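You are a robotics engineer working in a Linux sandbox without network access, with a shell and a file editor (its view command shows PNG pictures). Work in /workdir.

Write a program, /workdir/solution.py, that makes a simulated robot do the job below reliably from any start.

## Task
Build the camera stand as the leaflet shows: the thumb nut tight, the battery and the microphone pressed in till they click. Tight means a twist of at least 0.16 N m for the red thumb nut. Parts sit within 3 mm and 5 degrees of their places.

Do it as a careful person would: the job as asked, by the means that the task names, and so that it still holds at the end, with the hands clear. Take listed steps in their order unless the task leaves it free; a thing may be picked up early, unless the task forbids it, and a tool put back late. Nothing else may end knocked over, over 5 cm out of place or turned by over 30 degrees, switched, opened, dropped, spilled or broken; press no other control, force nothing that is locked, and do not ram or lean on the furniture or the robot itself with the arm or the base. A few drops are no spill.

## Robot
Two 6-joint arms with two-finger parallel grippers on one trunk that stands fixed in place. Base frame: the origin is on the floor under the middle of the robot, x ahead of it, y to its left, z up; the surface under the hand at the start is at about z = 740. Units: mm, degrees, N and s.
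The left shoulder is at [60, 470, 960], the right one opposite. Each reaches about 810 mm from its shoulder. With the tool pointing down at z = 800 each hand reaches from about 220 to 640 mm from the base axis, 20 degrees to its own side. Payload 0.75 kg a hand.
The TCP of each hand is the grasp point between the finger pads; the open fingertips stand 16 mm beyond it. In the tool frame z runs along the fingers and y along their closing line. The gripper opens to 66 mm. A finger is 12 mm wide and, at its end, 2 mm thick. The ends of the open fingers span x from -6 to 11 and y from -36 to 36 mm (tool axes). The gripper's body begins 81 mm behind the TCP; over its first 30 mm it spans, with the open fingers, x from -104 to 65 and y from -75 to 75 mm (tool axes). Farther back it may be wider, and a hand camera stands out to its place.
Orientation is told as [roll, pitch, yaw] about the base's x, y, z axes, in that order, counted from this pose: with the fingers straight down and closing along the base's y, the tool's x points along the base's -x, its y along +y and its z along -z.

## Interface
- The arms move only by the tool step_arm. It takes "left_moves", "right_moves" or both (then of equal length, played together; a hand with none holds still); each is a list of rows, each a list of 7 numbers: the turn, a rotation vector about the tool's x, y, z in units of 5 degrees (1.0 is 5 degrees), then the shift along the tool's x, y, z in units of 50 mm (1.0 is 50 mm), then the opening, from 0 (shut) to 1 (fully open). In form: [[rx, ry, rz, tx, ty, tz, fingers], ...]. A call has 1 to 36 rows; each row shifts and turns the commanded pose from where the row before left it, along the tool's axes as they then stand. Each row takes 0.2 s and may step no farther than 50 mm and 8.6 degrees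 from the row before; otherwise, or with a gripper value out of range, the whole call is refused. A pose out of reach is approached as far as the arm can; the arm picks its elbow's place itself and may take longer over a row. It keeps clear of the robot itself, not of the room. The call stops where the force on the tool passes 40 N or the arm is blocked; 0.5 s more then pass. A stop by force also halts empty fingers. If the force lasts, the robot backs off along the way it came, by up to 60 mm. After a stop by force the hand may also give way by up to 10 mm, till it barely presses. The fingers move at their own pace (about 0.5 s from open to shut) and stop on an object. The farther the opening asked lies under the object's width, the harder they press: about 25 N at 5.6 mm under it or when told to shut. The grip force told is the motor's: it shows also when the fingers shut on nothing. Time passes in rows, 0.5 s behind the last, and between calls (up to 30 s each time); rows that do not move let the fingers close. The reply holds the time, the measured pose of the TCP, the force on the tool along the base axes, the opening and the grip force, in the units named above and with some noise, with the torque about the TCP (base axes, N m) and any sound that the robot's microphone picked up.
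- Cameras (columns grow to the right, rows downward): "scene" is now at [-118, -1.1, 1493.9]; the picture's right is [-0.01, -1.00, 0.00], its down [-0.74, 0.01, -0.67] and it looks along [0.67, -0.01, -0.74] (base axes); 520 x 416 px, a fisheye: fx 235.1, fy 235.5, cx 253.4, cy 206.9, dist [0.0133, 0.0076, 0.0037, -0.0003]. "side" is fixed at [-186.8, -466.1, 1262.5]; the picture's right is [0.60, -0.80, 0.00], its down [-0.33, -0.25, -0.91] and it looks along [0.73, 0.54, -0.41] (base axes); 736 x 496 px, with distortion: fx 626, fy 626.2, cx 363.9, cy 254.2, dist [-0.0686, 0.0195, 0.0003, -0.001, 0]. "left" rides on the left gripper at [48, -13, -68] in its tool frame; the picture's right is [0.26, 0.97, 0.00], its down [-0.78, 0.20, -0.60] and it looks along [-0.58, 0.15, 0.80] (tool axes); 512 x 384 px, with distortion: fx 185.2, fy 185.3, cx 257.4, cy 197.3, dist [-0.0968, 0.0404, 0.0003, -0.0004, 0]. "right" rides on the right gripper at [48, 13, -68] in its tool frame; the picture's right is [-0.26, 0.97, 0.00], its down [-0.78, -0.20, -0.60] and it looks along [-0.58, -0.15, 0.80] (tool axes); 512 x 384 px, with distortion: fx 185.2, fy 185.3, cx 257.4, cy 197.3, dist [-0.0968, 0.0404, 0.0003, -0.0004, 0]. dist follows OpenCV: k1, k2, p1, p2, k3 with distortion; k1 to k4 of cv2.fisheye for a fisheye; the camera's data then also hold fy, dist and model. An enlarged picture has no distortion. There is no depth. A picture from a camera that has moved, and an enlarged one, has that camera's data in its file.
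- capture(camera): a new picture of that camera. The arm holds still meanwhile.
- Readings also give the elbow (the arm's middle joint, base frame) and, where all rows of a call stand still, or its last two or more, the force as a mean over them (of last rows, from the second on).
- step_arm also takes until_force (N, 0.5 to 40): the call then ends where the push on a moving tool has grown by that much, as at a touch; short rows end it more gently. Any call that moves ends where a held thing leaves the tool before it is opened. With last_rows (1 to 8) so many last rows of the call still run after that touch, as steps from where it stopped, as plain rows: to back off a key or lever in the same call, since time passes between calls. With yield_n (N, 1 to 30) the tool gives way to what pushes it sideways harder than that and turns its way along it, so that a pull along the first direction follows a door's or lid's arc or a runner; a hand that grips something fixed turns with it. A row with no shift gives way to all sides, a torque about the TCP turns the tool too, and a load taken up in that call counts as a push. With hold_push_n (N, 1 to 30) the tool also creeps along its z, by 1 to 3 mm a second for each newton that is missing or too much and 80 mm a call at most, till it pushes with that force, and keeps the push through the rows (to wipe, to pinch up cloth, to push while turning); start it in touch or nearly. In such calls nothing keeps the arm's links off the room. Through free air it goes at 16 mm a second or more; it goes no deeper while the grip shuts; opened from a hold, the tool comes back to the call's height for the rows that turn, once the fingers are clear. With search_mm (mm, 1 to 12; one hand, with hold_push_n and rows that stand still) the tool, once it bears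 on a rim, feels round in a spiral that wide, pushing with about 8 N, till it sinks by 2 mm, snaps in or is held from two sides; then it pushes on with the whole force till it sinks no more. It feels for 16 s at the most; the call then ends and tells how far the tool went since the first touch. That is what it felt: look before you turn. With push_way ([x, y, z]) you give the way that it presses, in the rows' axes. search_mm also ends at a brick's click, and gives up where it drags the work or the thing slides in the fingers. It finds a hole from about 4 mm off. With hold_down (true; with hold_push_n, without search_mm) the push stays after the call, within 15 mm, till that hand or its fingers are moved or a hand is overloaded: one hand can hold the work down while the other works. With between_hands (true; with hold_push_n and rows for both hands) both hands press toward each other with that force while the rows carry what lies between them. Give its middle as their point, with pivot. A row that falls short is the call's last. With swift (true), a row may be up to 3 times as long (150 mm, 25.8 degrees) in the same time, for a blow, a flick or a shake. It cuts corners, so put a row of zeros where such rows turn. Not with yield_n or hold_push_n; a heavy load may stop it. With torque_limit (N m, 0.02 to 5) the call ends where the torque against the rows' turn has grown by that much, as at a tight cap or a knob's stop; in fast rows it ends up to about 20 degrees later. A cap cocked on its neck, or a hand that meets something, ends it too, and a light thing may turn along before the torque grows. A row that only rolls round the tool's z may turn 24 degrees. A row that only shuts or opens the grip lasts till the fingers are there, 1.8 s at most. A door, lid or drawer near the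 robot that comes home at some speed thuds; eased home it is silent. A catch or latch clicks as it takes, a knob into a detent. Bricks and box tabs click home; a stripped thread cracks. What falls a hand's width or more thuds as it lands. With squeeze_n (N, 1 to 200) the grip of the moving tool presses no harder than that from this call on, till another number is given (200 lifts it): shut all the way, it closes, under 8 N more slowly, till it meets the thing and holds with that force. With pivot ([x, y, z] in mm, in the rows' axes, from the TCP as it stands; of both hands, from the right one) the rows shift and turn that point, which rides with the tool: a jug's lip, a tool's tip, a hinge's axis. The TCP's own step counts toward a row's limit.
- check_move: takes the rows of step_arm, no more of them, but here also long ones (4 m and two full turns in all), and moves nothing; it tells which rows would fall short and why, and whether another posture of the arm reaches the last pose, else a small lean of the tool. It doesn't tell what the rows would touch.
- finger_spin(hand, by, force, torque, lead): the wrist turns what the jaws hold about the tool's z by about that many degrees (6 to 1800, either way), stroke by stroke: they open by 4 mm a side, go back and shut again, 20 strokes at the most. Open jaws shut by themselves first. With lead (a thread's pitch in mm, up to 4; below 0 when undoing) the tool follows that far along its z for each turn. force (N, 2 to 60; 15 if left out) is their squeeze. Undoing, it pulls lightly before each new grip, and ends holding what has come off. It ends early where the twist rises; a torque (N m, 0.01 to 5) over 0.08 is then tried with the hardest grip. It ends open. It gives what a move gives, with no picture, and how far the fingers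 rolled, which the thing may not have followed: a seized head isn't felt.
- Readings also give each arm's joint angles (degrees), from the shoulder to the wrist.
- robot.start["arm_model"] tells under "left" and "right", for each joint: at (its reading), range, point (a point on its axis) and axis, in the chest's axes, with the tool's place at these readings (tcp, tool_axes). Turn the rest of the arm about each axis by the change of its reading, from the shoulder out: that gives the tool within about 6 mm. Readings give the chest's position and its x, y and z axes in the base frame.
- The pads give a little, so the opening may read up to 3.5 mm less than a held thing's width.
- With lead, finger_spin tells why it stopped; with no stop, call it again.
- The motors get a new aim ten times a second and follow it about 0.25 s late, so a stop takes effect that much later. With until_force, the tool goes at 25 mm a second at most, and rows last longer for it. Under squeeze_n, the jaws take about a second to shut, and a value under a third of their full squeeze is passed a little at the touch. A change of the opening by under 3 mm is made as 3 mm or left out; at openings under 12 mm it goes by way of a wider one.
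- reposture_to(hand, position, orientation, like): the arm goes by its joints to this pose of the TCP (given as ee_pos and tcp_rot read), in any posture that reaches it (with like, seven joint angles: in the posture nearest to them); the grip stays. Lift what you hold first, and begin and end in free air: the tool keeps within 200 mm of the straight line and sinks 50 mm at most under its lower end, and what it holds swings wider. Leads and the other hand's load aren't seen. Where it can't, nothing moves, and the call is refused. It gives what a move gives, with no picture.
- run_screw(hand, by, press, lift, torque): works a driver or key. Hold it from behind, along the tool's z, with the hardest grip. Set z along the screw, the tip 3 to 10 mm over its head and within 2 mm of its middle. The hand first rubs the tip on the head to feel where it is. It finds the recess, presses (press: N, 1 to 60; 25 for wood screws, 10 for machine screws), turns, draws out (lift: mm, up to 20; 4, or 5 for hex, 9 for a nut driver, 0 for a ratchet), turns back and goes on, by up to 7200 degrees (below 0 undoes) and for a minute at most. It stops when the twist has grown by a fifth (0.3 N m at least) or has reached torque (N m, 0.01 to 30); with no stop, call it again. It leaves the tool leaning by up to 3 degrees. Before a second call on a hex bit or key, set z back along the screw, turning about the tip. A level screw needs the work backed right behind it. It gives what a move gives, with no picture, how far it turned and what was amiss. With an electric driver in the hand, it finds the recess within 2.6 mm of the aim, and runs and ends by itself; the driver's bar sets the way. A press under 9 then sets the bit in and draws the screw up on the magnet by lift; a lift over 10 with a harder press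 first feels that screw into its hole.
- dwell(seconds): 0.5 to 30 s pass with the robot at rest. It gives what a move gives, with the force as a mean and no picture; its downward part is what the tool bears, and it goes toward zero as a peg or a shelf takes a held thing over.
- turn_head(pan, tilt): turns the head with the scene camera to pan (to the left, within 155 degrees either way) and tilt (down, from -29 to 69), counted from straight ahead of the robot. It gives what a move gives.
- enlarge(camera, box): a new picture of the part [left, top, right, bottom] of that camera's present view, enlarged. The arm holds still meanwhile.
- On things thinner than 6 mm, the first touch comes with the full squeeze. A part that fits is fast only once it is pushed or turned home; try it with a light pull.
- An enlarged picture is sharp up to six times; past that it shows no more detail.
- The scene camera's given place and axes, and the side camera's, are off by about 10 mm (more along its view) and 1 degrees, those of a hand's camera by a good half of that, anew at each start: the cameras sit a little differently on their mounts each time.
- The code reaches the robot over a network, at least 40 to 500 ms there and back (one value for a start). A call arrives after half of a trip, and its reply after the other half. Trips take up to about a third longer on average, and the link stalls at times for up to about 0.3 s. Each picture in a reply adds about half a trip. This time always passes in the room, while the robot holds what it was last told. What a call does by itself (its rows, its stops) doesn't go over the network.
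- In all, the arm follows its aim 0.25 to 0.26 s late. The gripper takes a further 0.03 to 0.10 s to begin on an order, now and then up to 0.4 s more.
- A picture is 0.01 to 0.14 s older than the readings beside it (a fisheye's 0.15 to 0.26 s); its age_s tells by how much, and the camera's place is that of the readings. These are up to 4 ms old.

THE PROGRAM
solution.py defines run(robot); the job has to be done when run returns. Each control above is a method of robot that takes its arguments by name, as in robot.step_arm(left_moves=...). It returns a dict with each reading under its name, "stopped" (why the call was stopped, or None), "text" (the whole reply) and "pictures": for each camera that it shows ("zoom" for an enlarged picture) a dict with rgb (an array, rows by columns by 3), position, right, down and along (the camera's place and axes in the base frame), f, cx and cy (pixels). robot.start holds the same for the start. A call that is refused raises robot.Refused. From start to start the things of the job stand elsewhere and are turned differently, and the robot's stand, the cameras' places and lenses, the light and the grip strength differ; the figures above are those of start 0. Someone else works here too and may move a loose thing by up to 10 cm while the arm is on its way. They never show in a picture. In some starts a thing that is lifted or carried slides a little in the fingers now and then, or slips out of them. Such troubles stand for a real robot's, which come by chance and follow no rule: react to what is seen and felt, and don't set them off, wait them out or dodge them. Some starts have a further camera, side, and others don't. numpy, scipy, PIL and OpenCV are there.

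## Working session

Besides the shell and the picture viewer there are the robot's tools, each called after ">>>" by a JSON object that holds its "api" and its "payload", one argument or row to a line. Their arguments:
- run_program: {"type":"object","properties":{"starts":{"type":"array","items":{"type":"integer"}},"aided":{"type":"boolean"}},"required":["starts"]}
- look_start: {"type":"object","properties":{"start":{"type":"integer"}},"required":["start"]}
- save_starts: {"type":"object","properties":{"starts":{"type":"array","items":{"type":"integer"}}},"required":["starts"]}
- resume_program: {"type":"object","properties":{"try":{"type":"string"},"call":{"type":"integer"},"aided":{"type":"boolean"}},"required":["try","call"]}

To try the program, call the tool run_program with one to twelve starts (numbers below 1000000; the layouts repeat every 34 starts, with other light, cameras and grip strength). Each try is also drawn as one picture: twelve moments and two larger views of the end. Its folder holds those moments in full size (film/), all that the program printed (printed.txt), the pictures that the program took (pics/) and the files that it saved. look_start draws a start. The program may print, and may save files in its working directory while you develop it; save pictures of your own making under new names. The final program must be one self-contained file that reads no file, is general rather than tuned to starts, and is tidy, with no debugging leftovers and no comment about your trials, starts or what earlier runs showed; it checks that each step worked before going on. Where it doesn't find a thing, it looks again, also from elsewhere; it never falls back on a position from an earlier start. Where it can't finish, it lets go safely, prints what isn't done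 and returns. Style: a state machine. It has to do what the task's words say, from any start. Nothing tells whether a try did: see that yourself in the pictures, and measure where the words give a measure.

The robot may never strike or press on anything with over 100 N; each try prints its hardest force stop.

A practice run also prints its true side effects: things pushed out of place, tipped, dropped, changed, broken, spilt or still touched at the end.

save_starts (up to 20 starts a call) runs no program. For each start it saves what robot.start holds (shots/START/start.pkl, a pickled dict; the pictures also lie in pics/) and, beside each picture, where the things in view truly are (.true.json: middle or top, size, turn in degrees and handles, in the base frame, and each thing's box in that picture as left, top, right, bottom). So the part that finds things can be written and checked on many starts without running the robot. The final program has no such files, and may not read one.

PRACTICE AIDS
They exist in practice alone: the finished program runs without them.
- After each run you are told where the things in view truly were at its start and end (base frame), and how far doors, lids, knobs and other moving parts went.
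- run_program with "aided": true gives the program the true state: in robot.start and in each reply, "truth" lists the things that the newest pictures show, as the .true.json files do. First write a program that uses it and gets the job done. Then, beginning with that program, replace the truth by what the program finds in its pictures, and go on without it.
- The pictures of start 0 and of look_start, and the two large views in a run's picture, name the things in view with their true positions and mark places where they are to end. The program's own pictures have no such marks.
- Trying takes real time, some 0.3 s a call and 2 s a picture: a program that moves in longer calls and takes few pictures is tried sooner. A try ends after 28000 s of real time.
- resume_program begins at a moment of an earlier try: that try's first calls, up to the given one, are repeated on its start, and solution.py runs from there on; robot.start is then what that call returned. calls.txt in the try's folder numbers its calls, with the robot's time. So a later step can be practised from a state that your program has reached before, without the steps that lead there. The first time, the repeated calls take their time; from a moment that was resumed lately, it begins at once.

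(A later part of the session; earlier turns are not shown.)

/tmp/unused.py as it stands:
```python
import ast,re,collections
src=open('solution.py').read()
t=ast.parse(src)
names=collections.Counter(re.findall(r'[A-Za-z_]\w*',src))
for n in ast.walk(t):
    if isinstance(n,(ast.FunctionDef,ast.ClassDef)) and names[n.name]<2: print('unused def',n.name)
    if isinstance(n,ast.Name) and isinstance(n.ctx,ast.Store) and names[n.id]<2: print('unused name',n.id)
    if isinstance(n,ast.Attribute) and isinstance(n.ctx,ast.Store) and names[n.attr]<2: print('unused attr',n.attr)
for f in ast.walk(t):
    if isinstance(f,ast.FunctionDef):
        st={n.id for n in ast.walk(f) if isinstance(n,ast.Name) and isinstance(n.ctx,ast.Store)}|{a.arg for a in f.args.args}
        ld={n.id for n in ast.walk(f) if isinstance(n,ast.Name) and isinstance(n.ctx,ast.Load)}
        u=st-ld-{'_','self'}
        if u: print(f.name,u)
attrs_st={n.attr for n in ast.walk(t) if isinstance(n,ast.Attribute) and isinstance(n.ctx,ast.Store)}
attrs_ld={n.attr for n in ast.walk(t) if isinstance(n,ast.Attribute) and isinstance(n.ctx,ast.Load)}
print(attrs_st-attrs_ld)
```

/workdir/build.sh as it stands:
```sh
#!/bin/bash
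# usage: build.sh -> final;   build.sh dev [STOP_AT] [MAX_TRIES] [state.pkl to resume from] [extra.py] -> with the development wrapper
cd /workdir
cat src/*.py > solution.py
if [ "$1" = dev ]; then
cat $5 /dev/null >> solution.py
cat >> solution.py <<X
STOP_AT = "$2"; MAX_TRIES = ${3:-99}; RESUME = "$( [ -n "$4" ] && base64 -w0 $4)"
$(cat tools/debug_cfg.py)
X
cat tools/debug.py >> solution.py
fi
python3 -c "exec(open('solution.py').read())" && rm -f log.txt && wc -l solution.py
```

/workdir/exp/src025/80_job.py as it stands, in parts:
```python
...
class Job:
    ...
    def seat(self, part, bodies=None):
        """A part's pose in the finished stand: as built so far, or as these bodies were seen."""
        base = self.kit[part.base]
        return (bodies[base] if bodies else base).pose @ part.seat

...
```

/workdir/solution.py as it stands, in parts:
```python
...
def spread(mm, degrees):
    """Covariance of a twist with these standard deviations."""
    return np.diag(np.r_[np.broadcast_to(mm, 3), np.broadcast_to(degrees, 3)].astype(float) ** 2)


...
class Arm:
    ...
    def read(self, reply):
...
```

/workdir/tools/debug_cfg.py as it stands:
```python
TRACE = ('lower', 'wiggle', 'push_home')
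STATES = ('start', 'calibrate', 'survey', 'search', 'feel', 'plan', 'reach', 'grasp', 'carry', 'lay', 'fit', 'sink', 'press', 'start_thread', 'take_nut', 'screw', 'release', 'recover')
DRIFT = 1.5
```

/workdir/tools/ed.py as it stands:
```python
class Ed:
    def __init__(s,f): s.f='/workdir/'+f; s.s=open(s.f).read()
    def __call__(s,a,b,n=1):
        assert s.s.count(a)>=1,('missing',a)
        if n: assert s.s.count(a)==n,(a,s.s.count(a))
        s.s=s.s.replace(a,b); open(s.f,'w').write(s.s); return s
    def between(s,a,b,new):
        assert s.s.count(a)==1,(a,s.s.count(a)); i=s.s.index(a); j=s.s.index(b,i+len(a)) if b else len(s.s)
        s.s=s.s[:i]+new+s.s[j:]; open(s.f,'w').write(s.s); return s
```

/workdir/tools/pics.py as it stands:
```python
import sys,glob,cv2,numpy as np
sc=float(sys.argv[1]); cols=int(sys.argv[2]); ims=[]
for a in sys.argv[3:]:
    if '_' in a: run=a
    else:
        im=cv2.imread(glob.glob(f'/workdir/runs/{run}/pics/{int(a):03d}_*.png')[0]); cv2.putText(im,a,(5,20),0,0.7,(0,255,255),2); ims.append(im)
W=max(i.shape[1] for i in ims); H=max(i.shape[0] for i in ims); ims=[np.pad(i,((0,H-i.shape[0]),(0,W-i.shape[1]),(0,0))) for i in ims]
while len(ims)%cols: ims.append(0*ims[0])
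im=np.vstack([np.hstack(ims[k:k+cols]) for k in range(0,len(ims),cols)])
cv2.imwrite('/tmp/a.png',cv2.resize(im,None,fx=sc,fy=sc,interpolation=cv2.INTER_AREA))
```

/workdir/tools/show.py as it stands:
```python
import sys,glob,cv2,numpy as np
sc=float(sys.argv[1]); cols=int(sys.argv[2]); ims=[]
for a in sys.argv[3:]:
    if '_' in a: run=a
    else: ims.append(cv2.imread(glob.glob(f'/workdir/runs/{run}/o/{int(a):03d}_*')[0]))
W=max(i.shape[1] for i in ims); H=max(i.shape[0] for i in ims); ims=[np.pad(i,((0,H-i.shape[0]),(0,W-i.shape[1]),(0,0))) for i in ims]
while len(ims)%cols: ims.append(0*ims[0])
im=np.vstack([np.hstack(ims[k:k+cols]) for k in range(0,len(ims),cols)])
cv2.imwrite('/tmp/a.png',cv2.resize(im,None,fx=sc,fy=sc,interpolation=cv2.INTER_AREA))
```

View /tmp/a.png

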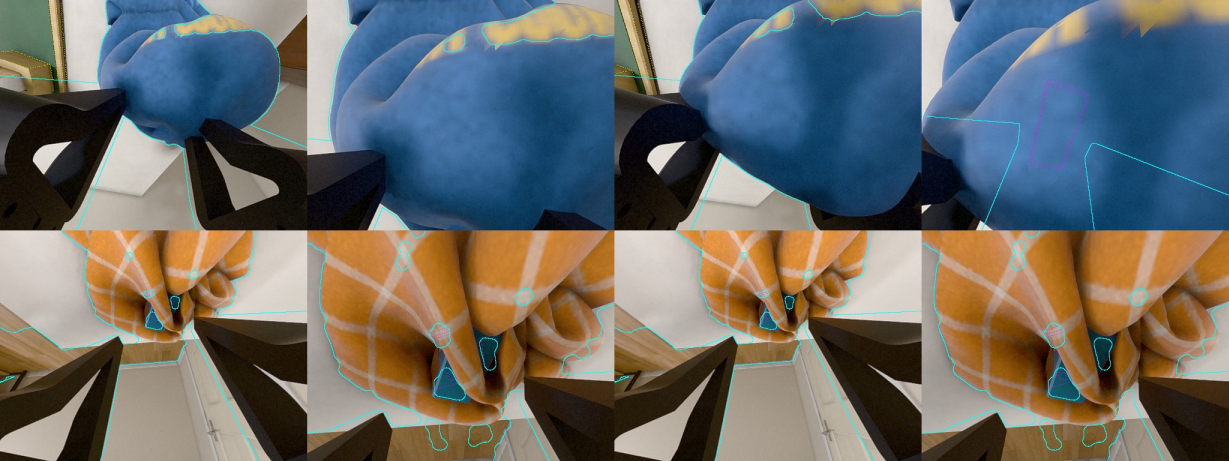

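```bash
cd /workdir && grep -n "rng\|random" src/*.py | grep -v 75_feel; python3 - <<'E'
exec(open('tools/ed.py').read())
e=Ed('src/30_parts.py')
e('''    @property
    def can_be_felt(self):
        """Whether it is small enough to be hidden by a cloth, and has a flat top for the fingertips to land on."""
        return self.radius < 50 and self.ups[0, 2] == 1

''','')
e('''        self.play = spread(0.3, 0.7) if base''','''        self.can_be_felt = name in ("battery", "thumb nut", "counterweight")
        self.play = spread(0.3, 0.7) if base''')
e('''    travel: how far it moves from the first touch to its seat. fastening: what is done to it there.
''','''    travel: how far it moves from the first touch to its seat. fastening: what is done to it there.
    can_be_felt: it is small enough to be hidden by a cloth, and stands firm under a touch on its flat top.
''')
e=Ed('src/80_job.py')
e('if not (seen or hidden):','if not (seen or hidden or part.felt):')
e=Ed('src/75_feel.py')
e('''    GUESSES, HALF = 100000, 64
''','''    GUESSES, HALF = 100000, 64
    rng = np.random.default_rng(0)
''')
e('self.part, self.rng = part, np.random.default_rng(len(part.sightings))','self.part = part')
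E
./build.sh && awk 'length>120' solution.py | wc -l; python3 /tmp/unused.py
```

```text
src/40_vision.py:267:        """Coarse-to-fine random search of one twist's prior; gives a few distinct best guesses."""
src/40_vision.py:271:        rng = np.random.default_rng(0)
src/40_vision.py:279:            noise = scale * rng.standard_normal((tries, 6))
2530 solution.py
0
set()
```

```bash
cd /workdir && cp solution.py exp/sol036.py && ./build.sh dev
```

```text
2725 solution.py
```

>>> {"api": "run_program", "payload": {
  "starts": [144,149,159,153,165,137,147,163,156,158,169,154]
}}

```text
start 144: the program ran to its end; ended at 1596 s after 723 calls; force stops 0; side effects: none; picture: runs/036_start144/film.png
truly, at the start (base frame, mm): square column middle [548.0, 472.0, 836.0], turned -90.0 degrees; black arm middle [471.0, 345.0, 767.0], turned 0.0 degrees; steel counterweight middle [313.0, -136.0, 758.0], turned -45.0 degrees; ring light middle [535.0, -115.0, 758.0], turned -90.0 degrees; blue camera middle [348.0, 105.0, 770.0], turned -134.0 degrees; orange battery middle [360.0, 481.0, 762.0], turned 69.0 degrees; red thumb nut middle [504.0, -362.0, 747.0], turned -24.0 degrees; microphone middle [368.0, -250.0, 761.0], turned -108.0 degrees; steel foot middle [468.0, 113.0, 771.0], turned -90.0 degrees; project board middle [473.0, 110.0, 759.0], turned -90.0 degrees
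truly, at the end (base frame, mm): square column middle [469.0, 154.0, 846.0], turned -90.0 degrees; black arm middle [469.0, 102.0, 916.0], turned -90.0 degrees; steel counterweight middle [469.0, 214.0, 921.0], turned -8.0 degrees; ring light middle [470.0, 43.0, 913.0], turned -102.0 degrees; blue camera middle [470.0, 43.0, 912.0], turned 91.0 degrees; orange battery middle [469.0, 217.0, 772.0], turned 90.0 degrees; red thumb nut middle [469.0, 153.0, 929.0], turned 1.0 degrees; microphone middle [470.0, 42.0, 950.0], turned -178.0 degrees
seated ['foot', 'batt', 'colu', 'arm', 'thum', 'coun', 'ring', 'came', 'micr'] tries [0, 1, 1, 1, 4, 1, 1, 1, 1] real 2429

start 149: the program ran to its end; ended at 1936 s after 764 calls; force stops 0; side effects: none; picture: runs/036_start149/film.png
truly, at the start (base frame, mm): square column middle [548.0, 422.0, 836.0], turned -90.0 degrees; black arm middle [387.0, 316.0, 767.0], turned 178.0 degrees; steel counterweight middle [512.0, -412.0, 752.0], turned -118.0 degrees; ring light middle [498.0, -177.0, 758.0], turned 74.0 degrees; blue camera middle [346.0, 47.0, 770.0], turned 29.0 degrees; orange battery middle [463.0, 434.0, 762.0], turned -136.0 degrees; red thumb nut middle [353.0, -140.0, 756.0], turned 86.0 degrees; microphone middle [671.0, -341.0, 752.0], turned 164.0 degrees; steel foot middle [468.0, 63.0, 771.0], turned -90.0 degrees; project board middle [473.0, 60.0, 759.0], turned -90.0 degrees
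truly, at the end (base frame, mm): square column middle [469.0, 104.0, 846.0], turned 90.0 degrees; black arm middle [469.0, 52.0, 916.0], turned -90.0 degrees; steel counterweight middle [469.0, 164.0, 921.0], turned -95.0 degrees; ring light middle [468.0, -6.0, 913.0], turned -7.0 degrees; blue camera middle [469.0, -8.0, 912.0], turned 90.0 degrees; orange battery middle [469.0, 167.0, 772.0], turned -90.0 degrees; red thumb nut middle [469.0, 102.0, 929.0], turned -144.0 degrees; microphone middle [469.0, -9.0, 950.0], turned 169.0 degrees
Setback: the thumb nut is not where it was.
seated ['foot', 'batt', 'colu', 'arm', 'thum', 'coun', 'ring', 'came', 'micr'] tries [0, 1, 1, 1, 3, 3, 1, 1, 1] real 2653

start 159: the simulator could not run this start; take another

start 153: the program did not end by itself; ended at 66 s after 27 calls; force stops 0; side effects: none; picture: runs/036_start153/film.png
truly, at the start (base frame, mm): square column middle [598.0, 422.0, 836.0], turned -90.0 degrees; black arm middle [521.0, 295.0, 767.0], turned 0.0 degrees; steel counterweight middle [378.0, -64.0, 761.0], turned 125.0 degrees; ring light middle [592.0, -173.0, 758.0], turned 96.0 degrees; blue camera middle [482.0, -362.0, 761.0], turned 47.0 degrees; orange battery middle [529.0, 444.0, 762.0], turned -52.0 degrees; red thumb nut middle [560.0, -396.0, 747.0], turned -173.0 degrees; microphone middle [654.0, -288.0, 761.0], turned 171.0 degrees; steel foot middle [518.0, 63.0, 771.0], turned -90.0 degrees; project board middle [523.0, 60.0, 759.0], turned -90.0 degrees
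truly, at the end (base frame, mm): square column middle [598.0, 422.0, 836.0], turned -90.0 degrees; black arm middle [521.0, 295.0, 767.0], turned 0.0 degrees; steel counterweight middle [378.0, -64.0, 761.0], turned 125.0 degrees; ring light middle [592.0, -173.0, 758.0], turned 96.0 degrees; blue camera middle [482.0, -362.0, 761.0], turned 47.0 degrees; orange battery middle [529.0, 444.0, 762.0], turned -52.0 degrees; red thumb nut middle [560.0, -396.0, 747.0], turned -173.0 degrees; microphone middle [654.0, -288.0, 761.0], turned 171.0 degrees; steel foot middle [518.0, 63.0, 771.0], turned -90.0 degrees; project board middle [523.0, 60.0, 759.0], turned -90.0 degrees; leaflet middle [814.0, 90.0, 873.0], turned -97.0 degrees

start 165: the simulator could not run this start; take another

start 137: the simulator could not run this start; take another

start 147: the simulator could not run this start; take another

start 163: the program ran to its end; ended at 1453 s after 647 calls; force stops 0; side effects: none; picture: runs/036_start163/film.png
truly, at the start (base frame, mm): square column middle [548.0, 472.0, 836.0], turned -90.0 degrees; black arm middle [347.0, 477.0, 767.0], turned 90.0 degrees; steel counterweight middle [293.0, -72.0, 752.0], turned -12.0 degrees; ring light middle [535.0, -115.0, 758.0], turned -90.0 degrees; blue camera middle [300.0, 116.0, 761.0], turned 117.0 degrees; orange battery middle [586.0, 571.0, 753.0], turned -104.0 degrees; red thumb nut middle [502.0, -267.0, 756.0], turned -44.0 degrees; microphone middle [350.0, -132.0, 761.0], turned -134.0 degrees; steel foot middle [468.0, 113.0, 771.0], turned -90.0 degrees; project board middle [473.0, 110.0, 759.0], turned -90.0 degrees
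truly, at the end (base frame, mm): square column middle [469.0, 154.0, 846.0], turned -90.0 degrees; black arm middle [469.0, 102.0, 916.0], turned -89.0 degrees; steel counterweight middle [468.0, 214.0, 921.0], turned -42.0 degrees; ring light middle [469.0, 43.0, 913.0], turned -103.0 degrees; blue camera middle [470.0, 42.0, 912.0], turned 91.0 degrees; orange battery middle [468.0, 217.0, 772.0], turned -90.0 degrees; red thumb nut middle [469.0, 153.0, 929.0], turned -48.0 degrees; microphone middle [470.0, 41.0, 950.0], turned 179.0 degrees
seated ['foot', 'batt', 'colu', 'arm', 'thum', 'coun', 'ring', 'came', 'micr'] tries [0, 1, 1, 1, 2, 1, 1, 1, 1] real 2287

start 156: the program ran to its end; ended at 23036 s after 12292 calls; force stops 0; side effects: none; picture: runs/036_start156/film.png
truly, at the start (base frame, mm): square column middle [598.0, 522.0, 836.0], turned -90.0 degrees; black arm middle [414.0, 524.0, 767.0], turned 128.0 degrees; steel counterweight middle [499.0, -20.0, 761.0], turned 98.0 degrees; ring light middle [632.0, -70.0, 758.0], turned -81.0 degrees; blue camera middle [398.0, 40.0, 770.0], turned -4.0 degrees; orange battery middle [658.0, 561.0, 761.0], turned 130.0 degrees; red thumb nut middle [571.0, -287.0, 747.0], turned -97.0 degrees; microphone middle [365.0, -121.0, 755.0], turned 132.0 degrees; steel foot middle [518.0, 163.0, 771.0], turned -90.0 degrees; project board middle [523.0, 160.0, 759.0], turned -90.0 degrees
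truly, at the end (base frame, mm): square column middle [598.0, 522.0, 836.0], turned -90.0 degrees; black arm middle [414.0, 524.0, 767.0], turned 128.0 degrees; steel counterweight middle [499.0, -20.0, 761.0], turned 98.0 degrees; ring light middle [632.0, -70.0, 758.0], turned -81.0 degrees; blue camera middle [398.0, 40.0, 770.0], turned -4.0 degrees; orange battery middle [658.0, 561.0, 761.0], turned 130.0 degrees; red thumb nut middle [571.0, -287.0, 747.0], turned -97.0 degrees; microphone middle [365.0, -121.0, 755.0], turned 132.0 degrees
Setback: the battery is not where it was.
Setback: the battery is neither to be seen nor to be felt.
Setback: the battery is neither to be seen nor to be felt.
Setback: the battery is neither to be seen nor to be felt.
Setback: the battery is neither to be seen nor to be felt.
Setback: the battery is neither to be seen nor to be felt.
Setback: the battery is neither to be seen nor to be felt.
Setback: the battery is neither to be seen nor to be felt.
Setback: the battery is neither to be seen nor to be felt.
Setback: the battery is neither to be seen nor to be felt.
Setback: the battery is neither to be seen nor to be felt.
Setback: the battery is neither to be seen nor to be felt.
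Setback: the battery is neither to be seen nor to be felt.
Setback: the battery is neither to be seen nor to be felt.
Setback: the battery is neither to be seen nor to be felt.
Not done: the battery is not fitted.
Not done: the column is not fitted.
Not done: the arm is not fitted.
Not done: the thumb nut is not fitted.
Not done: the counterweight is not fitted.
Not done: the ring light is not fitted.
Not done: the camera is not fitted.
Not done: the microphone is not fitted.
seated ['foot'] tries [0, 16, 0, 0, 0, 0, 0, 0, 0] real 14875

start 158: the program ran to its end; ended at 1707 s after 701 calls; force stops 0; side effects: none; picture: runs/036_start158/film.png
truly, at the start (base frame, mm): square column middle [548.0, 422.0, 836.0], turned -90.0 degrees; black arm middle [387.0, 450.0, 767.0], turned -119.0 degrees; steel counterweight middle [569.0, -349.0, 757.0], turned 39.0 degrees; ring light middle [524.0, -156.0, 758.0], turned 2.0 degrees; blue camera middle [294.0, -234.0, 761.0], turned -76.0 degrees; orange battery middle [291.0, 213.0, 753.0], turned -13.0 degrees; red thumb nut middle [305.0, 41.0, 747.0], turned -25.0 degrees; microphone middle [431.0, -305.0, 761.0], turned -70.0 degrees; steel foot middle [468.0, 63.0, 771.0], turned -90.0 degrees; project board middle [473.0, 60.0, 759.0], turned -90.0 degrees; leaflet middle [789.0, 28.0, 873.0], turned -98.0 degrees
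truly, at the end (base frame, mm): square column middle [469.0, 103.0, 846.0], turned 90.0 degrees; black arm middle [470.0, 52.0, 916.0], turned -90.0 degrees; steel counterweight middle [470.0, 164.0, 921.0], turned 58.0 degrees; ring light middle [470.0, -7.0, 913.0], turned -78.0 degrees; blue camera middle [470.0, -7.0, 912.0], turned -90.0 degrees; orange battery middle [469.0, 166.0, 772.0], turned -90.0 degrees; red thumb nut middle [469.0, 102.0, 929.0], turned -89.0 degrees; microphone middle [470.0, -9.0, 950.0], turned -104.0 degrees
seated ['foot', 'batt', 'colu', 'arm', 'thum', 'coun', 'ring', 'came', 'micr'] tries [0, 2, 1, 1, 2, 2, 1, 1, 1] real 2560

start 169: the simulator could not run this start; take another

start 154: the program ran to its end; ended at 1842 s after 742 calls; force stops 0; side effects: none; picture: runs/036_start154/film.png
truly, at the start (base frame, mm): square column middle [598.0, 372.0, 836.0], turned -90.0 degrees; black arm middle [476.0, 259.0, 767.0], turned 180.0 degrees; steel counterweight middle [724.0, -323.0, 752.0], turned 86.0 degrees; ring light middle [575.0, -224.0, 758.0], turned -166.0 degrees; blue camera middle [346.0, -77.0, 761.0], turned 170.0 degrees; orange battery middle [405.0, 144.0, 762.0], turned 140.0 degrees; red thumb nut middle [350.0, -239.0, 747.0], turned 10.0 degrees; microphone middle [539.0, -424.0, 752.0], turned -95.0 degrees; steel foot middle [518.0, 13.0, 771.0], turned -90.0 degrees; project board middle [523.0, 10.0, 759.0], turned -90.0 degrees
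truly, at the end (base frame, mm): square column middle [519.0, 54.0, 846.0], turned -90.0 degrees; black arm middle [519.0, 2.0, 916.0], turned -90.0 degrees; steel counterweight middle [519.0, 114.0, 921.0], turned 11.0 degrees; ring light middle [520.0, -57.0, 913.0], turned -137.0 degrees; blue camera middle [519.0, -58.0, 912.0], turned -89.0 degrees; orange battery middle [519.0, 117.0, 772.0], turned -90.0 degrees; red thumb nut middle [519.0, 52.0, 929.0], turned 109.0 degrees; microphone middle [519.0, -59.0, 950.0], turned -104.0 degrees
seated ['foot', 'batt', 'colu', 'arm', 'thum', 'coun', 'ring', 'came', 'micr'] tries [0, 1, 1, 1, 2, 2, 1, 1, 1] real 2641
```

```bash
cd /workdir && ls runs/036_start153 && tail -5 runs/036_start153/log.txt | cut -c1-200; cat runs/036_start153/printed.txt | tail -5; tail -4 runs/036_start153/calls.txt | cut -c1-200; echo ------; grep -vE "touch|weigh#0|fit#|survey#" runs/036_start156/log.txt | cut -c1-170 | head -60
```

```text
calls.txt
film
film.png
log.txt
o
pics
printed.txt
solution.py
  40.4   47   fit#5 hand[ 5.2  5.7 -9.4 -1.8  2.5  1.1] brd 0.82/0.71 foot 0.80/0.76
  40.4   48   fit#6 hand[ 0.4  1.1 -1.2 -0.2 -0.1 -0.2] brd 0.83/0.79 foot 0.74/0.68
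  40.4   48   fit#7 hand[ 0.3  1.  -1.1 -0.2 -0.1 -0.2] brd 0.83/0.80 foot 0.73/0.68
  40.4   48   fit#8 hand[ 1.1 -0.3  0.8  0.2  0.2  0.1] brd 0.82/0.80 foot 0.70/0.65
  40.4   48   fit#9 hand[ 1.1 -0.3  0.8  0.2  0.2  0.1] brd 0.81/0.80 foot 0.70/0.65
24 62.0 s step_arm
25 62.0 s enlarge
26 62.1 s enlarge
27 66.2 s step_arm
------
   0.0   11 == start  call None
  21.1   31   leaflet#1 True [232.8 -13.6   0. ] t0.2 y-5
  21.1   32 == calibrate  call 5
 179.8  624   mount [-1.43 -6.98  4.    0.15 -0.5  -0.16] errors [-0.  -0.3  0.3 -0.4  1.3  0.9  0.   0.2 -0.1  0.  -0.   0.  -7.3  1.2  6.  -0.1 -0.1  0.  -0.1 -0.  -0.1
 179.8  624   mount [-1.31  0.14 -0.61 -0.01 -0.13  0.61] errors [ 0.4 -0.4  0.1  0.3  2.1 -2.9  0.   0.1 -0.   0.  -0.5  0.   1.7 -2.9  6.7  0.2 -0.2  0.3 -0.   0.1 -0. 
 179.8  624 == survey  call 15
 179.8  637   find ring light 0.85 [ 107.6 -229.8    9.5] t0.5 y3
 179.8  679   find arm 0.59 [-77.3 323.5   9.5] t1.6 y128
 179.8  692   find camera 0.59 [-124.8 -119.7    9.2] t2.4 y-2
 179.8  706   find battery 0.24 [  43.7 -469.4   30.2] t93.6 y142
 179.8  727   find battery 0.29 [ -87.2 -542.4    6.6] t28.0 y73
 179.8  729   find thumb nut 0.68 [  46.8 -447.     0.4] t3.2 y0
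 179.8  756   find microphone 0.57 [-133.6 -263.5   20.2] t99.5 y-167
 179.8  768   find counterweight 0.70 [ -23.9 -180.4    9.3] t1.1 y1
 179.8  768 == search battery call 15
 256.5  797   find battery 0.26 [  78.  -534.8   19.9] t108.4 y-110
 285.6  817   find battery 0.52 [124.5 397.6  24.5] t70.2 y-165
 285.6  817 == survey battery call 22
 298.0  833     print -0.01 z0.1 [-0.01] [79]
 298.0  833   ink [ 0.    0.    0.   -0.01] turned 0
 298.0  833 == plan battery call 23
 298.0  850   move battery left cost 13.7  w 26 RELAY [-97. -30.  22.] t90.0 y90 tilts 57 40 [ -25.   58.   70.   71.   57. -141.] [ 30.  36. 108.  72.  35.  59.]
 298.0  850 == reach battery call 23
 334.6  868   weigh#23 battery 0.14 [132.8 408.9  27.3] t78.7 y-117 moved 14.3 18.0
 334.6  868 PRINT Setback: the battery is not where it was.
 334.6  868 == recover battery call 26
 345.5  873 == survey battery call 29
 356.2  891   find battery 0.26 [  49.  -494.9   13. ] t89.7 y123
 356.2  899   find battery 0.31 [ -88.7 -543.     7.7] t28.8 y70
 356.2  903     print -0.07 z0.9 [-0.07] [13]
 356.2  903     print -0.00 z-0.5 [-0.0] [76]
 356.2  903   ink [ 0.    0.   -0.   -0.07] turned 90
 356.2  903 == plan battery call 31
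 356.2  911   move battery right cost 7.5  w 56 RELAY [-110.  -30.    9.] t0.0 y-180 tilts 23 40 [  11.   39.   93.    4.   70. -147.] [ 54.  66.  43.  33.  41. 127.]
 356.2  911 == reach battery call 31
 394.4  924   weigh#26 battery 0.05 [-107.6 -536.7    8.4] t78.4 y65 moved 5.3 19.8
 394.4  924 == feel battery call 34
 441.7  955     force r [-9.9 -1.8 25.3] tips at [ -91.7 -539.4   -3.4]
1980.8 1969 PRINT Setback: the battery is neither to be seen nor to be felt.
1980.8 1969 == recover battery call 897
1980.8 1969 == survey battery call 897
1988.9 1981   find battery 0.26 [  48.7 -494.5   13. ] t89.6 y123
1988.9 1988   find battery 0.27 [ -86.9 -541.6    6.1] t27.6 y74
1988.9 1992     print -0.07 z0.9 [-0.07] [15]
1988.9 1992     print -0.01 z-0.5 [-0.01] [76]
1988.9 1992   ink [ 0.    0.   -0.01 -0.07] turned 90
1988.9 1992 == plan battery call 898
1988.9 1999   move battery right cost 7.9  w 56 RELAY [-110.  -30.    9.] t0.0 y-180 tilts 23 40 [  10.   39.   94.    6.   68. -154.] [ 54.  66.  43.  33.  41. 127.]
1988.9 1999 == reach battery call 898
2022.7 2016   weigh#29 battery 0.03 [-108.5 -537.8   12.5] t88.7 y73 moved 5.1 26.7
2022.7 2016 == feel battery call 901
2069.9 2045     force r [-10.2  -2.6  29.9] tips at [ -89.7 -536.9   -1.8]
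3608.6 2983 PRINT Setback: the battery is neither to be seen nor to be felt.
3608.6 2983 == recover battery call 1762
3608.6 2983 == survey battery call 1762
3615.9 2995   find battery 0.26 [  48.8 -494.5   13. ] t89.5 y123
3615.9 3000   find battery 0.31 [ -87.2 -541.8    6.3] t27.6 y73
3615.9 3003     print -0.07 z0.9 [-0.07] [15]
3615.9 3003     print -0.00 z-0.5 [-0.0] [76]
3615.9 3003   ink [ 0.    0.   -0.   -0.07] turned 90
```

```bash
cd /workdir && ls -d runs/*_start20 runs/*_start54 runs/*_start88 runs/*_start122 2>/dev/null; nproc; free -g | head -2; df -h /workdir | tail -1; du -sh runs
```

```text
runs/012_start20
runs/026_start20
2
               total        used        free      shared  buff/cache   available
Mem:               3           0           3           0           0           3
/dev/vda        252G  8.0G   74G  10% /
6.4G	runs
```

```bash
cd /workdir && ls runs/036_start156/o | head -26 | tr '\n' ' '; ls runs/036_start156/pics | grep png | head -40 | tr '\n' ' '; python3 tools/show.py 0.75 1 036_start156 21 23; grep -E "battery" runs/026_start20/log.txt | head -12 | cut -c1-150
```

```text
001_leaf.jpg 002_fit.jpg 003_fit.jpg 004_fit.jpg 005_fit.jpg 006_fit.jpg 007_fit.jpg 008_fit.jpg 009_fit.jpg 010_fit.jpg 011_fit.jpg 012_fit.jpg 013_fit.jpg 014_fit.jpg 015_fit.jpg 016_fit.jpg 017_fit.jpg 018_survey.jpg 019_fit.jpg 020_fit.jpg 021_survey.jpg 022_fit.jpg 023_weigh.jpg 024_survey.jpg 025_fit.jpg 026_weigh.jpg 000_left.png 000_right.png 000_scene.png 000_side.png 009_scene.png 010_zoom.png 011_zoom.png 012_zoom.png 013_zoom.png 014_zoom.png 017_zoom.png 018_zoom.png 021_zoom.png 023_zoom.png 027_zoom.png 028_zoom.png 034_zoom.png 035_zoom.png 038_zoom.png 039_zoom.png 042_zoom.png 043_zoom.png 047_zoom.png 048_zoom.png 049_zoom.png 050_zoom.png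 056_zoom.png 057_zoom.png 064_zoom.png 065_zoom.png 068_zoom.png 069_zoom.png 070_zoom.png 071_zoom.png 076_zoom.png 077_zoom.png 084_zoom.png 085_zoom.png 086_zoom.png 087_zoom.png   94.3  931   find battery 0.28 [  27.7 -463.3   27.6] t83.2 y127
  94.3  985 == search battery call 15
 137.4 1008   find battery 0.21 [ -20.6 -489.4   25.4] t67.6 y-56
 162.6 1026   find battery 0.66 [143.6 404.5   0.8] t17.8 y-143
 162.6 1026 == survey battery call 20
 174.3 1041   weigh#0 battery 0.14 [144.8 403.6   1.4] t17.9 y-142 moved 1.6 1.0
 174.3 1043 == plan battery call 21
 174.3 1045   move battery left cost 4.3  w 56 final tilts 46 30 [-24.  68.  44.  50.  70. -91.] [  12.   39.   91.   40.   49. -104.]
 174.3 1045 == reach battery call 21
 195.7 1058   weigh#22 battery 0.76 [134.5 397.9   8.6] t18.0 y-143 moved 13.7 2.6
 200.5 1063   weigh#24 battery 0.70 [134.6 397.7   8.6] t17.9 y-142 moved 0.1 0.3
 205.0 1065 == grasp battery call 25
```

View /tmp/a.png

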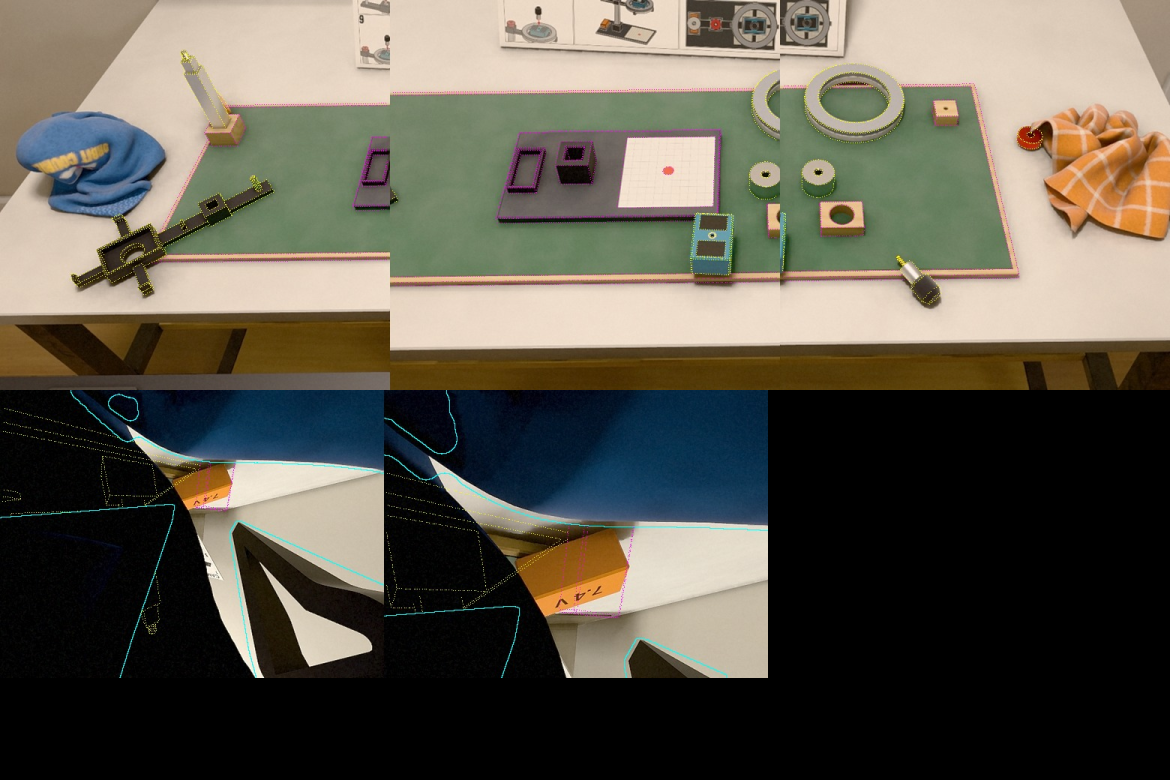

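```bash
cd /workdir && cat src/50_find.py | sed -n 60,209p; sed -n 1,20p src/50_find.py | head -5; cat tools/st.py
```

```text
def rough_guesses(part, view):
    """Slides the part's resting poses over the table; gives (score, pose) where they suit the picture."""
    step = 4.0 + part.radius / 30
    spots = np.stack(np.meshgrid(np.arange(*ZONE[:2], step), np.arange(*ZONE[2:], step), [0.0]), -1).reshape(-1, 3)
    spots = spots[~off_limits(spots)]
    spots[:, 2] = floor(spots)
    to_camera = inv(view.pose)
    local = apply(to_camera, spots + min(part.anchor[2], 15) * UP)
    uv = view.pixels(local)
    scale = view.f / np.median(local[view.shows(uv), 2]) if view.shows(uv).any() else 1.0
    if part.colour == STEEL:
        lure = cv2.blur(view.edge_maps(0).max(0), (int(scale * min(part.radius, 70) * 2) + 1,) * 2) * 6
    else:
        lure = cv2.blur(view.colours[part.colour], (int(scale * 24) + 1,) * 2)
    if part.colour == ORANGE:
        lure *= ramp(cv2.blur(view.colours[ORANGE], (int(scale * 110) + 1,) * 2), 0.6, 0.35)
    inside = np.all((uv > 0) & (uv < view.size), 1) & (local[:, 2] > 60)
    keep = inside & (lookup(lure, *uv.T) > 0.2)
    spots, local = spots[keep], local[keep]
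    cells = np.unique(np.round(local[:, :2] / local[:, 2:] / 0.4), axis=0, return_inverse=True)[1].ravel()
    found = []
    for cell in np.unique(cells):
        here = spots[cells == cell]
        middle = here.mean(0)
        middle[2] = floor(middle)
        moves = ((here - middle) @ to_camera[:3, :3].T).astype(np.float32)[:, None]
        reach = int(np.clip(2 ** np.round(np.log2(view.f / apply(to_camera, middle)[2] * step * 0.8)), 2, 16))
        edges = view.edge_maps(reach) - 0.5 * view.edge_maps(reach).mean(0)
        for up in part.ups:
            for yaw in part.yaws(up, 360 / np.ceil(part.radius * 0.7)):
                body = Body(part.mesh, part.lying(up, yaw, *middle[:2]))
                outline = Outline(view, body, [body], middle, 60, whole=True)
                dabs = apply(body.pose, part.dabs)
                seen = np.flatnonzero(view.unblocked(dabs, [body]))[::2]
                if len(outline.points) < 10 or len(seen) < 5:
                    continue
                at = view.pixels(apply(to_camera, dabs[seen]).astype(np.float32) + moves)
                colour = view.average(view.colours, part.dab_colours[seen], at, 0.3)
                good = np.flatnonzero(colour >= 0.6 * colour.max())
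                at = view.pixels(apply(to_camera, outline.points).astype(np.float32) + moves[good])
                score = (view.average(edges, outline.turn, at, 0.05) + 0.1) * colour[good]
                for _ in range(12 if part.round and up[2] == 1 else 3):
                    best = np.argmax(score)
                    pose = shift(*(here[good[best]] - middle)) @ body.pose
                    found.append((score[best] * likelihood(part, pose), pose))
                    score[np.linalg.norm(here[good] - here[good[best]], axis=1) < (12 if part.round else 30)] = 0
    return found


def colour_match(part, pose, views, others):
    """How well the colours agree where the part shows, and the largest share of it that one view shows."""
    body, dabs = Body(part.mesh, pose), apply(pose, part.dabs)
    values, colours, halo, share = [np.zeros(0)], [np.zeros(0, int)], [0.0], 0.0
    for view in views:
        uv = view.project(dabs)
        facing = view.unblocked(dabs, [body])
        seen = facing & view.shows(uv) & view.unblocked(dabs, others)
        values.append(view.values(view.colours, part.dab_colours[seen], uv[seen]))
        colours.append(part.dab_colours[seen])
        share = max(share, seen.sum() / max(facing.sum(), 1))
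        if part.colour in (RED, ORANGE, BLUE):
            rim = cv2.convexHull(uv.astype(np.float32))[:, 0]
            halo.append(view.values(view.colours, part.colour, rim + 0.4 * (rim - rim.mean(0))).mean())
    values, colours = np.concatenate(values), np.concatenate(colours)
    if not len(values):
        return 0.0, 0.0
    return np.average(values, weights=np.bincount(colours)[colours] ** -0.5) * (1 - max(halo)), share


def grounded(part, pose, eye):
    """Slides a pose along the line of sight till the part rests on the table or the board."""
    ray = part.middle(pose) - eye
    for _ in range(2):
        points = apply(pose, part.skin)
        pose = shift(*(ray / ray[2] * np.quantile(floor(points) - points[:, 2], 0.995))) @ pose
    return pose


def laid_flat(part, pose, eye):
    """The pose put right, if the part seems to lie on a steady side and on even ground; else None."""
    ups = np.concatenate([apply(T, part.ups[:part.steady]) for T in part.twins]) @ pose[:3, :3].T
    up = ups[np.argmax(ups[:, 2])]
    flat = grounded(part, twist(np.r_[0, 0, 0, log_rot(rot_between(up, UP))], part.middle(pose)) @ pose, eye)
    even = np.ptp(floor(apply(flat, part.skin))) == 0
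    return flat if even and angle_between(up, UP) < 12 and gap(pose, flat)[0] < 20 else None


def print_on(pose, views, others):
    """Above 0 if the views show print on the side of the battery that z points out of; below 0 if it is plain."""
    points = apply(pose, np.array(list(itertools.product(np.linspace(-24, 24, 97), np.linspace(-4, 4, 9), [26.2]))))
    marks = []
    for view in views:
        uv, slant = view.project(points), angle_between(pose[:3, 2], view.pose[:3, 3] - points.mean(0))
        image = cv2.blur(lookup(view.rgb, *uv.T).reshape(97, 9, 3).astype(np.float32), (3, 1))
        red, green, blue = cv2.morphologyEx(image, cv2.MORPH_CLOSE, np.ones((17, 1), np.uint8)).reshape(-1, 3).T
        seen = view.shows(uv) & view.unblocked(points, others) & (red > 1.15 * green) & (red > 1.5 * blue)
        seen = cv2.erode(seen.reshape(97, 9).astype(np.uint8), np.ones((7, 1), np.uint8)).ravel() > 0
        if seen.mean() > 0.5 and slant < 82:
            mark = np.percentile(1 - image[..., 0].ravel()[seen] / red[seen], 88) - INK
            marks.append(mark if mark > 0 else mark * ramp(slant, 82, 60))
    return np.mean(marks) if marks else 0.0


def read_label(part, views, others):
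    """Turns the battery's pose about its long axis so that its z points out of the printed side.

    Its ink keeps what has been seen of the four sides."""
    poses = np.array([part.pose @ twist(np.array([0, 0, 0, 90.0 * k, 0, 0]), part.anchor) for k in range(4)])
    for k, pose in enumerate(poses):
        mark = print_on(pose, views, others)
        part.ink[k] = 0.3 * part.ink[k] + mark if mark else 0.95 * part.ink[k]
    best = np.argmax(part.ink + 0.005 * np.round(poses[:, 2, 2]))
    part.pose, part.ink = poses[best], np.roll(part.ink, -best)


def weigh(part, pose, views, others, doubt):
    """Fits the part near pose; gives how well it then suits the pictures (0 to 1), and its pose."""
    views = [view for view in views if view.shows(view.project(apply(pose, part.dabs))).mean() > 0.2]
    body = Body(part.mesh, pose, ("part",))
    fit = Fit(views, [body] + others, {"part": doubt}, part.middle(pose), count=160).solve("part")
    colour, share = colour_match(part, body.pose, views, others)
    return np.mean(fit.matched(body)) * colour * min(1.0, share / 0.35), body.pose


def find(part, views, others, barred=()):
    """Looks for a part anywhere on the table; gives how well the best guess suits the pictures, and its pose."""
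    def attempt(guess):
        turn, results = min(10.0, 400 / part.radius), []
        for lean in (turn, 1.0)[:1 + (likelihood(part, guess) == 1)]:
            score, pose = weigh(part, guess, views, others, spread((4, 4, 3), (lean, lean, turn)))
            if views[0].nodes == ("scene",):
                pose = grounded(part, pose, views[0].pose[:3, 3])
            results.append((score * likelihood(part, pose), pose))
        return best_of(results)

    guesses = sorted((g for view in views for g in rough_guesses(part, view)), key=lambda g: -g[0])
    tried, (score, pose) = [], (0.0, None)
    for promise, guess in guesses:
        if len(tried) >= (8 if score > SURE else 30) or promise < (0.5 if score > SURE else 0.3) * guesses[0][0]:
            break
        near = [p for p in tried if np.linalg.norm(part.middle(p) - part.middle(guess)) < 20]
        alike = any(gap(part.nearest_twin(guess, p), p)[1] < 25 and gap(guess, p)[0] < 10 for p in near)
        if len(near) < 7 and not alike and all(np.linalg.norm(part.middle(guess) - spot) > 25 for spot in barred):
            tried.append(guess)
            score, pose = best_of([(score, pose), attempt(guess)])
    if pose is not None:
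        score, pose = best_of([(score, pose), attempt(pose)])
    return score, pose


# ---------------------------------------------------------------- finding things

BOARD = Body(board_mesh(), np.eye(4))
LEAFLET = Body(leaflet_mesh(), shift(x=220), ("leaflet",))
TABLE = 740.0
exec(open('/workdir/tools/dev.py').read())
class A(Arm):
    def __init__(s,side): s.side=side; s.linkage=Linkage(side); s.calibration=Calibration(s.linkage)
def load(f):
    st=pickle.load(open(f,'rb')); kit=make_kit(); LEAFLET.pose=st.get('leaflet',LEAFLET.pose); arms=[A(-1),A(1)]
    for n,v in st['kit'].items(): kit[n].pose,kit[n].seated,kit[n].threaded=v
    for a,d,c in zip(arms,st['arms'],st['cal']): a.__dict__.update(d); a.calibration.base,a.calibration.errors,a.calibration.doubt=c
    return st,kit,Planner(list(kit.values()),arms),{p:p.pose for p in kit.values() if p.pose is not None}
def desc(m):
    if m is None or not np.isfinite(m.cost): return None
    a,b=m.part.pose@m.grasp,m.target@m.grasp
    return '%s %s c%.1f w%s %s t%.0f>%.0f %s %s'%(m.part.name,m.arm.name,m.cost,m.width,'final' if m.final else 'relay%s'%m.target[:3,3].round(),angle_between(a[:3,2],-UP),angle_between(b[:3,2],-UP),m.arm.joints(a).round(),'snug'*(m.room==SNUG))
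```

```bash
cd /workdir && sed -n 1,58p src/50_find.py; ls runs/036_start156/s | head -5; sed -n 60,80p runs/036_start156/calls.txt | tr '\n' ';'; python3 tools/pics.py 0.75 3 036_start156 64 65 76
```

```text
# ---------------------------------------------------------------- finding things

BOARD = Body(board_mesh(), np.eye(4))
LEAFLET = Body(leaflet_mesh(), shift(x=220), ("leaflet",))
TABLE = 740.0
ZONE = (-240, 280, -540, 540)
# Scores of a part's fit: beyond doubt, likely right, worth a try, and enough where the part is expected.
SURE, LIKELY, POSSIBLE, FAINT = 0.55, 0.4, 0.2, 0.15
# Print on the battery is darker than what lies round it by more than this share.
INK = 0.1


def find_board(view, bodies):
    """Moves a view from the base frame into the board's frame; tells whether it shows the board."""
    green = cv2.morphologyEx((view.colours[GREEN] > 0.5).astype(np.uint8), cv2.MORPH_OPEN, np.ones((2, 2), np.uint8))
    joined = cv2.morphologyEx(green, cv2.MORPH_CLOSE, np.ones((9, 9), np.uint8))
    count, labels, stats, _ = cv2.connectedComponentsWithStats(joined)
    if count < 2:
        return False
    rows, columns = np.nonzero(labels == 1 + np.argmax(stats[1:, cv2.CC_STAT_AREA]))
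    points = view.on_plane(np.c_[columns, rows], TABLE + MAT)[:, :2].astype(np.float32)
    (x, y), (a, b), yaw = cv2.minAreaRect(points)
    yaw = (yaw + (90 if a > b else 0) + 90) % 180 - 90
    view.pose = inv(frame(rot_z(yaw), (x, y, TABLE))) @ view.pose
    view.nodes = ("scene",)
    fit = Fit([view], bodies, {"scene": spread(15, 1.5)}, np.zeros(3), count=700).solve("scene")
    return fit.matched()[0] > 0.4


def find_leaflet(view):
    """Measures where behind the board the leaflet stands; tells whether the view shows it."""
    view.nodes, start, results = (), LEAFLET.pose, []
    for x, y, yaw in itertools.product((-25, 0, 25), (-40, 0, 40), (-7, 0, 7)):
        LEAFLET.pose = start @ frame(rot_z(yaw), (x, y, 0))
        fit = Fit([view], [LEAFLET], {"leaflet": spread((10, 14, 0.5), (0.1, 0.5, 2.5))}, LEAFLET.pose[:3, 3])
        results.append((np.mean(fit.solve("leaflet").matched()), LEAFLET.pose))
    score, pose = best_of(results)
    LEAFLET.pose = pose if score > POSSIBLE else start
    return score > POSSIBLE


def off_limits(points):
    """Whether these points lie off the table, or where the head camera sees the leaflet's drawings of the parts."""
    x, y, z = np.moveaxis(apply(inv(LEAFLET.pose), points), -1, 0)
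    return (points[..., 0] < -222) | (x + np.maximum(z - 30, 0) > -8) & (np.abs(y) < 225)


def likelihood(part, pose):
    """Less than 1 for a pose that the part would hardly keep, or that reaches into the board's fittings."""
    if off_limits(part.middle(pose)):
        return 0.3
    points = apply(pose, part.skin)
    inside = np.mean(points[:, 2] < ground(points) - 2)
    lean = np.abs(angle_between(pose[2, :3], UP) - np.degrees(np.arccos(part.ups[:part.steady, 2]))).min()
    unpropped = ramp(lean, 3, 8) * (np.ptp(ground(points)) == 0)
    unsteady = 0.2 * max(ramp(lean, 12, 60), unpropped) + 0.3 * part.round * ramp(lean, 60, 75)
    return ramp(inside, 0.5, 0.2) * (1 - unsteady)

0037_search_batt.pkl
0053_plan_batt.pkl
0068_plan_batt.pkl
0073_feel_batt.pkl
0942_plan_batt.pkl
60 341.8 s step_arm;61 345.5 s step_arm;62 354.3 s step_arm;63 356.2 s step_arm;64 356.9 s enlarge;65 357.8 s enlarge;66 358.7 s enlarge;67 368.6 s enlarge;68 373.6 s enlarge;69 382.9 s reposture_to;70 391.5 s step_arm;71 394.4 s step_arm;72 395.0 s enlarge;73 395.9 s enlarge;74 405.8 s step_arm;75 408.5 s step_arm;76 410.0 s step_arm;77 411.5 s step_arm;78 413.0 s step_arm;79 414.5 s step_arm;80 416.0 s step_arm;
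```

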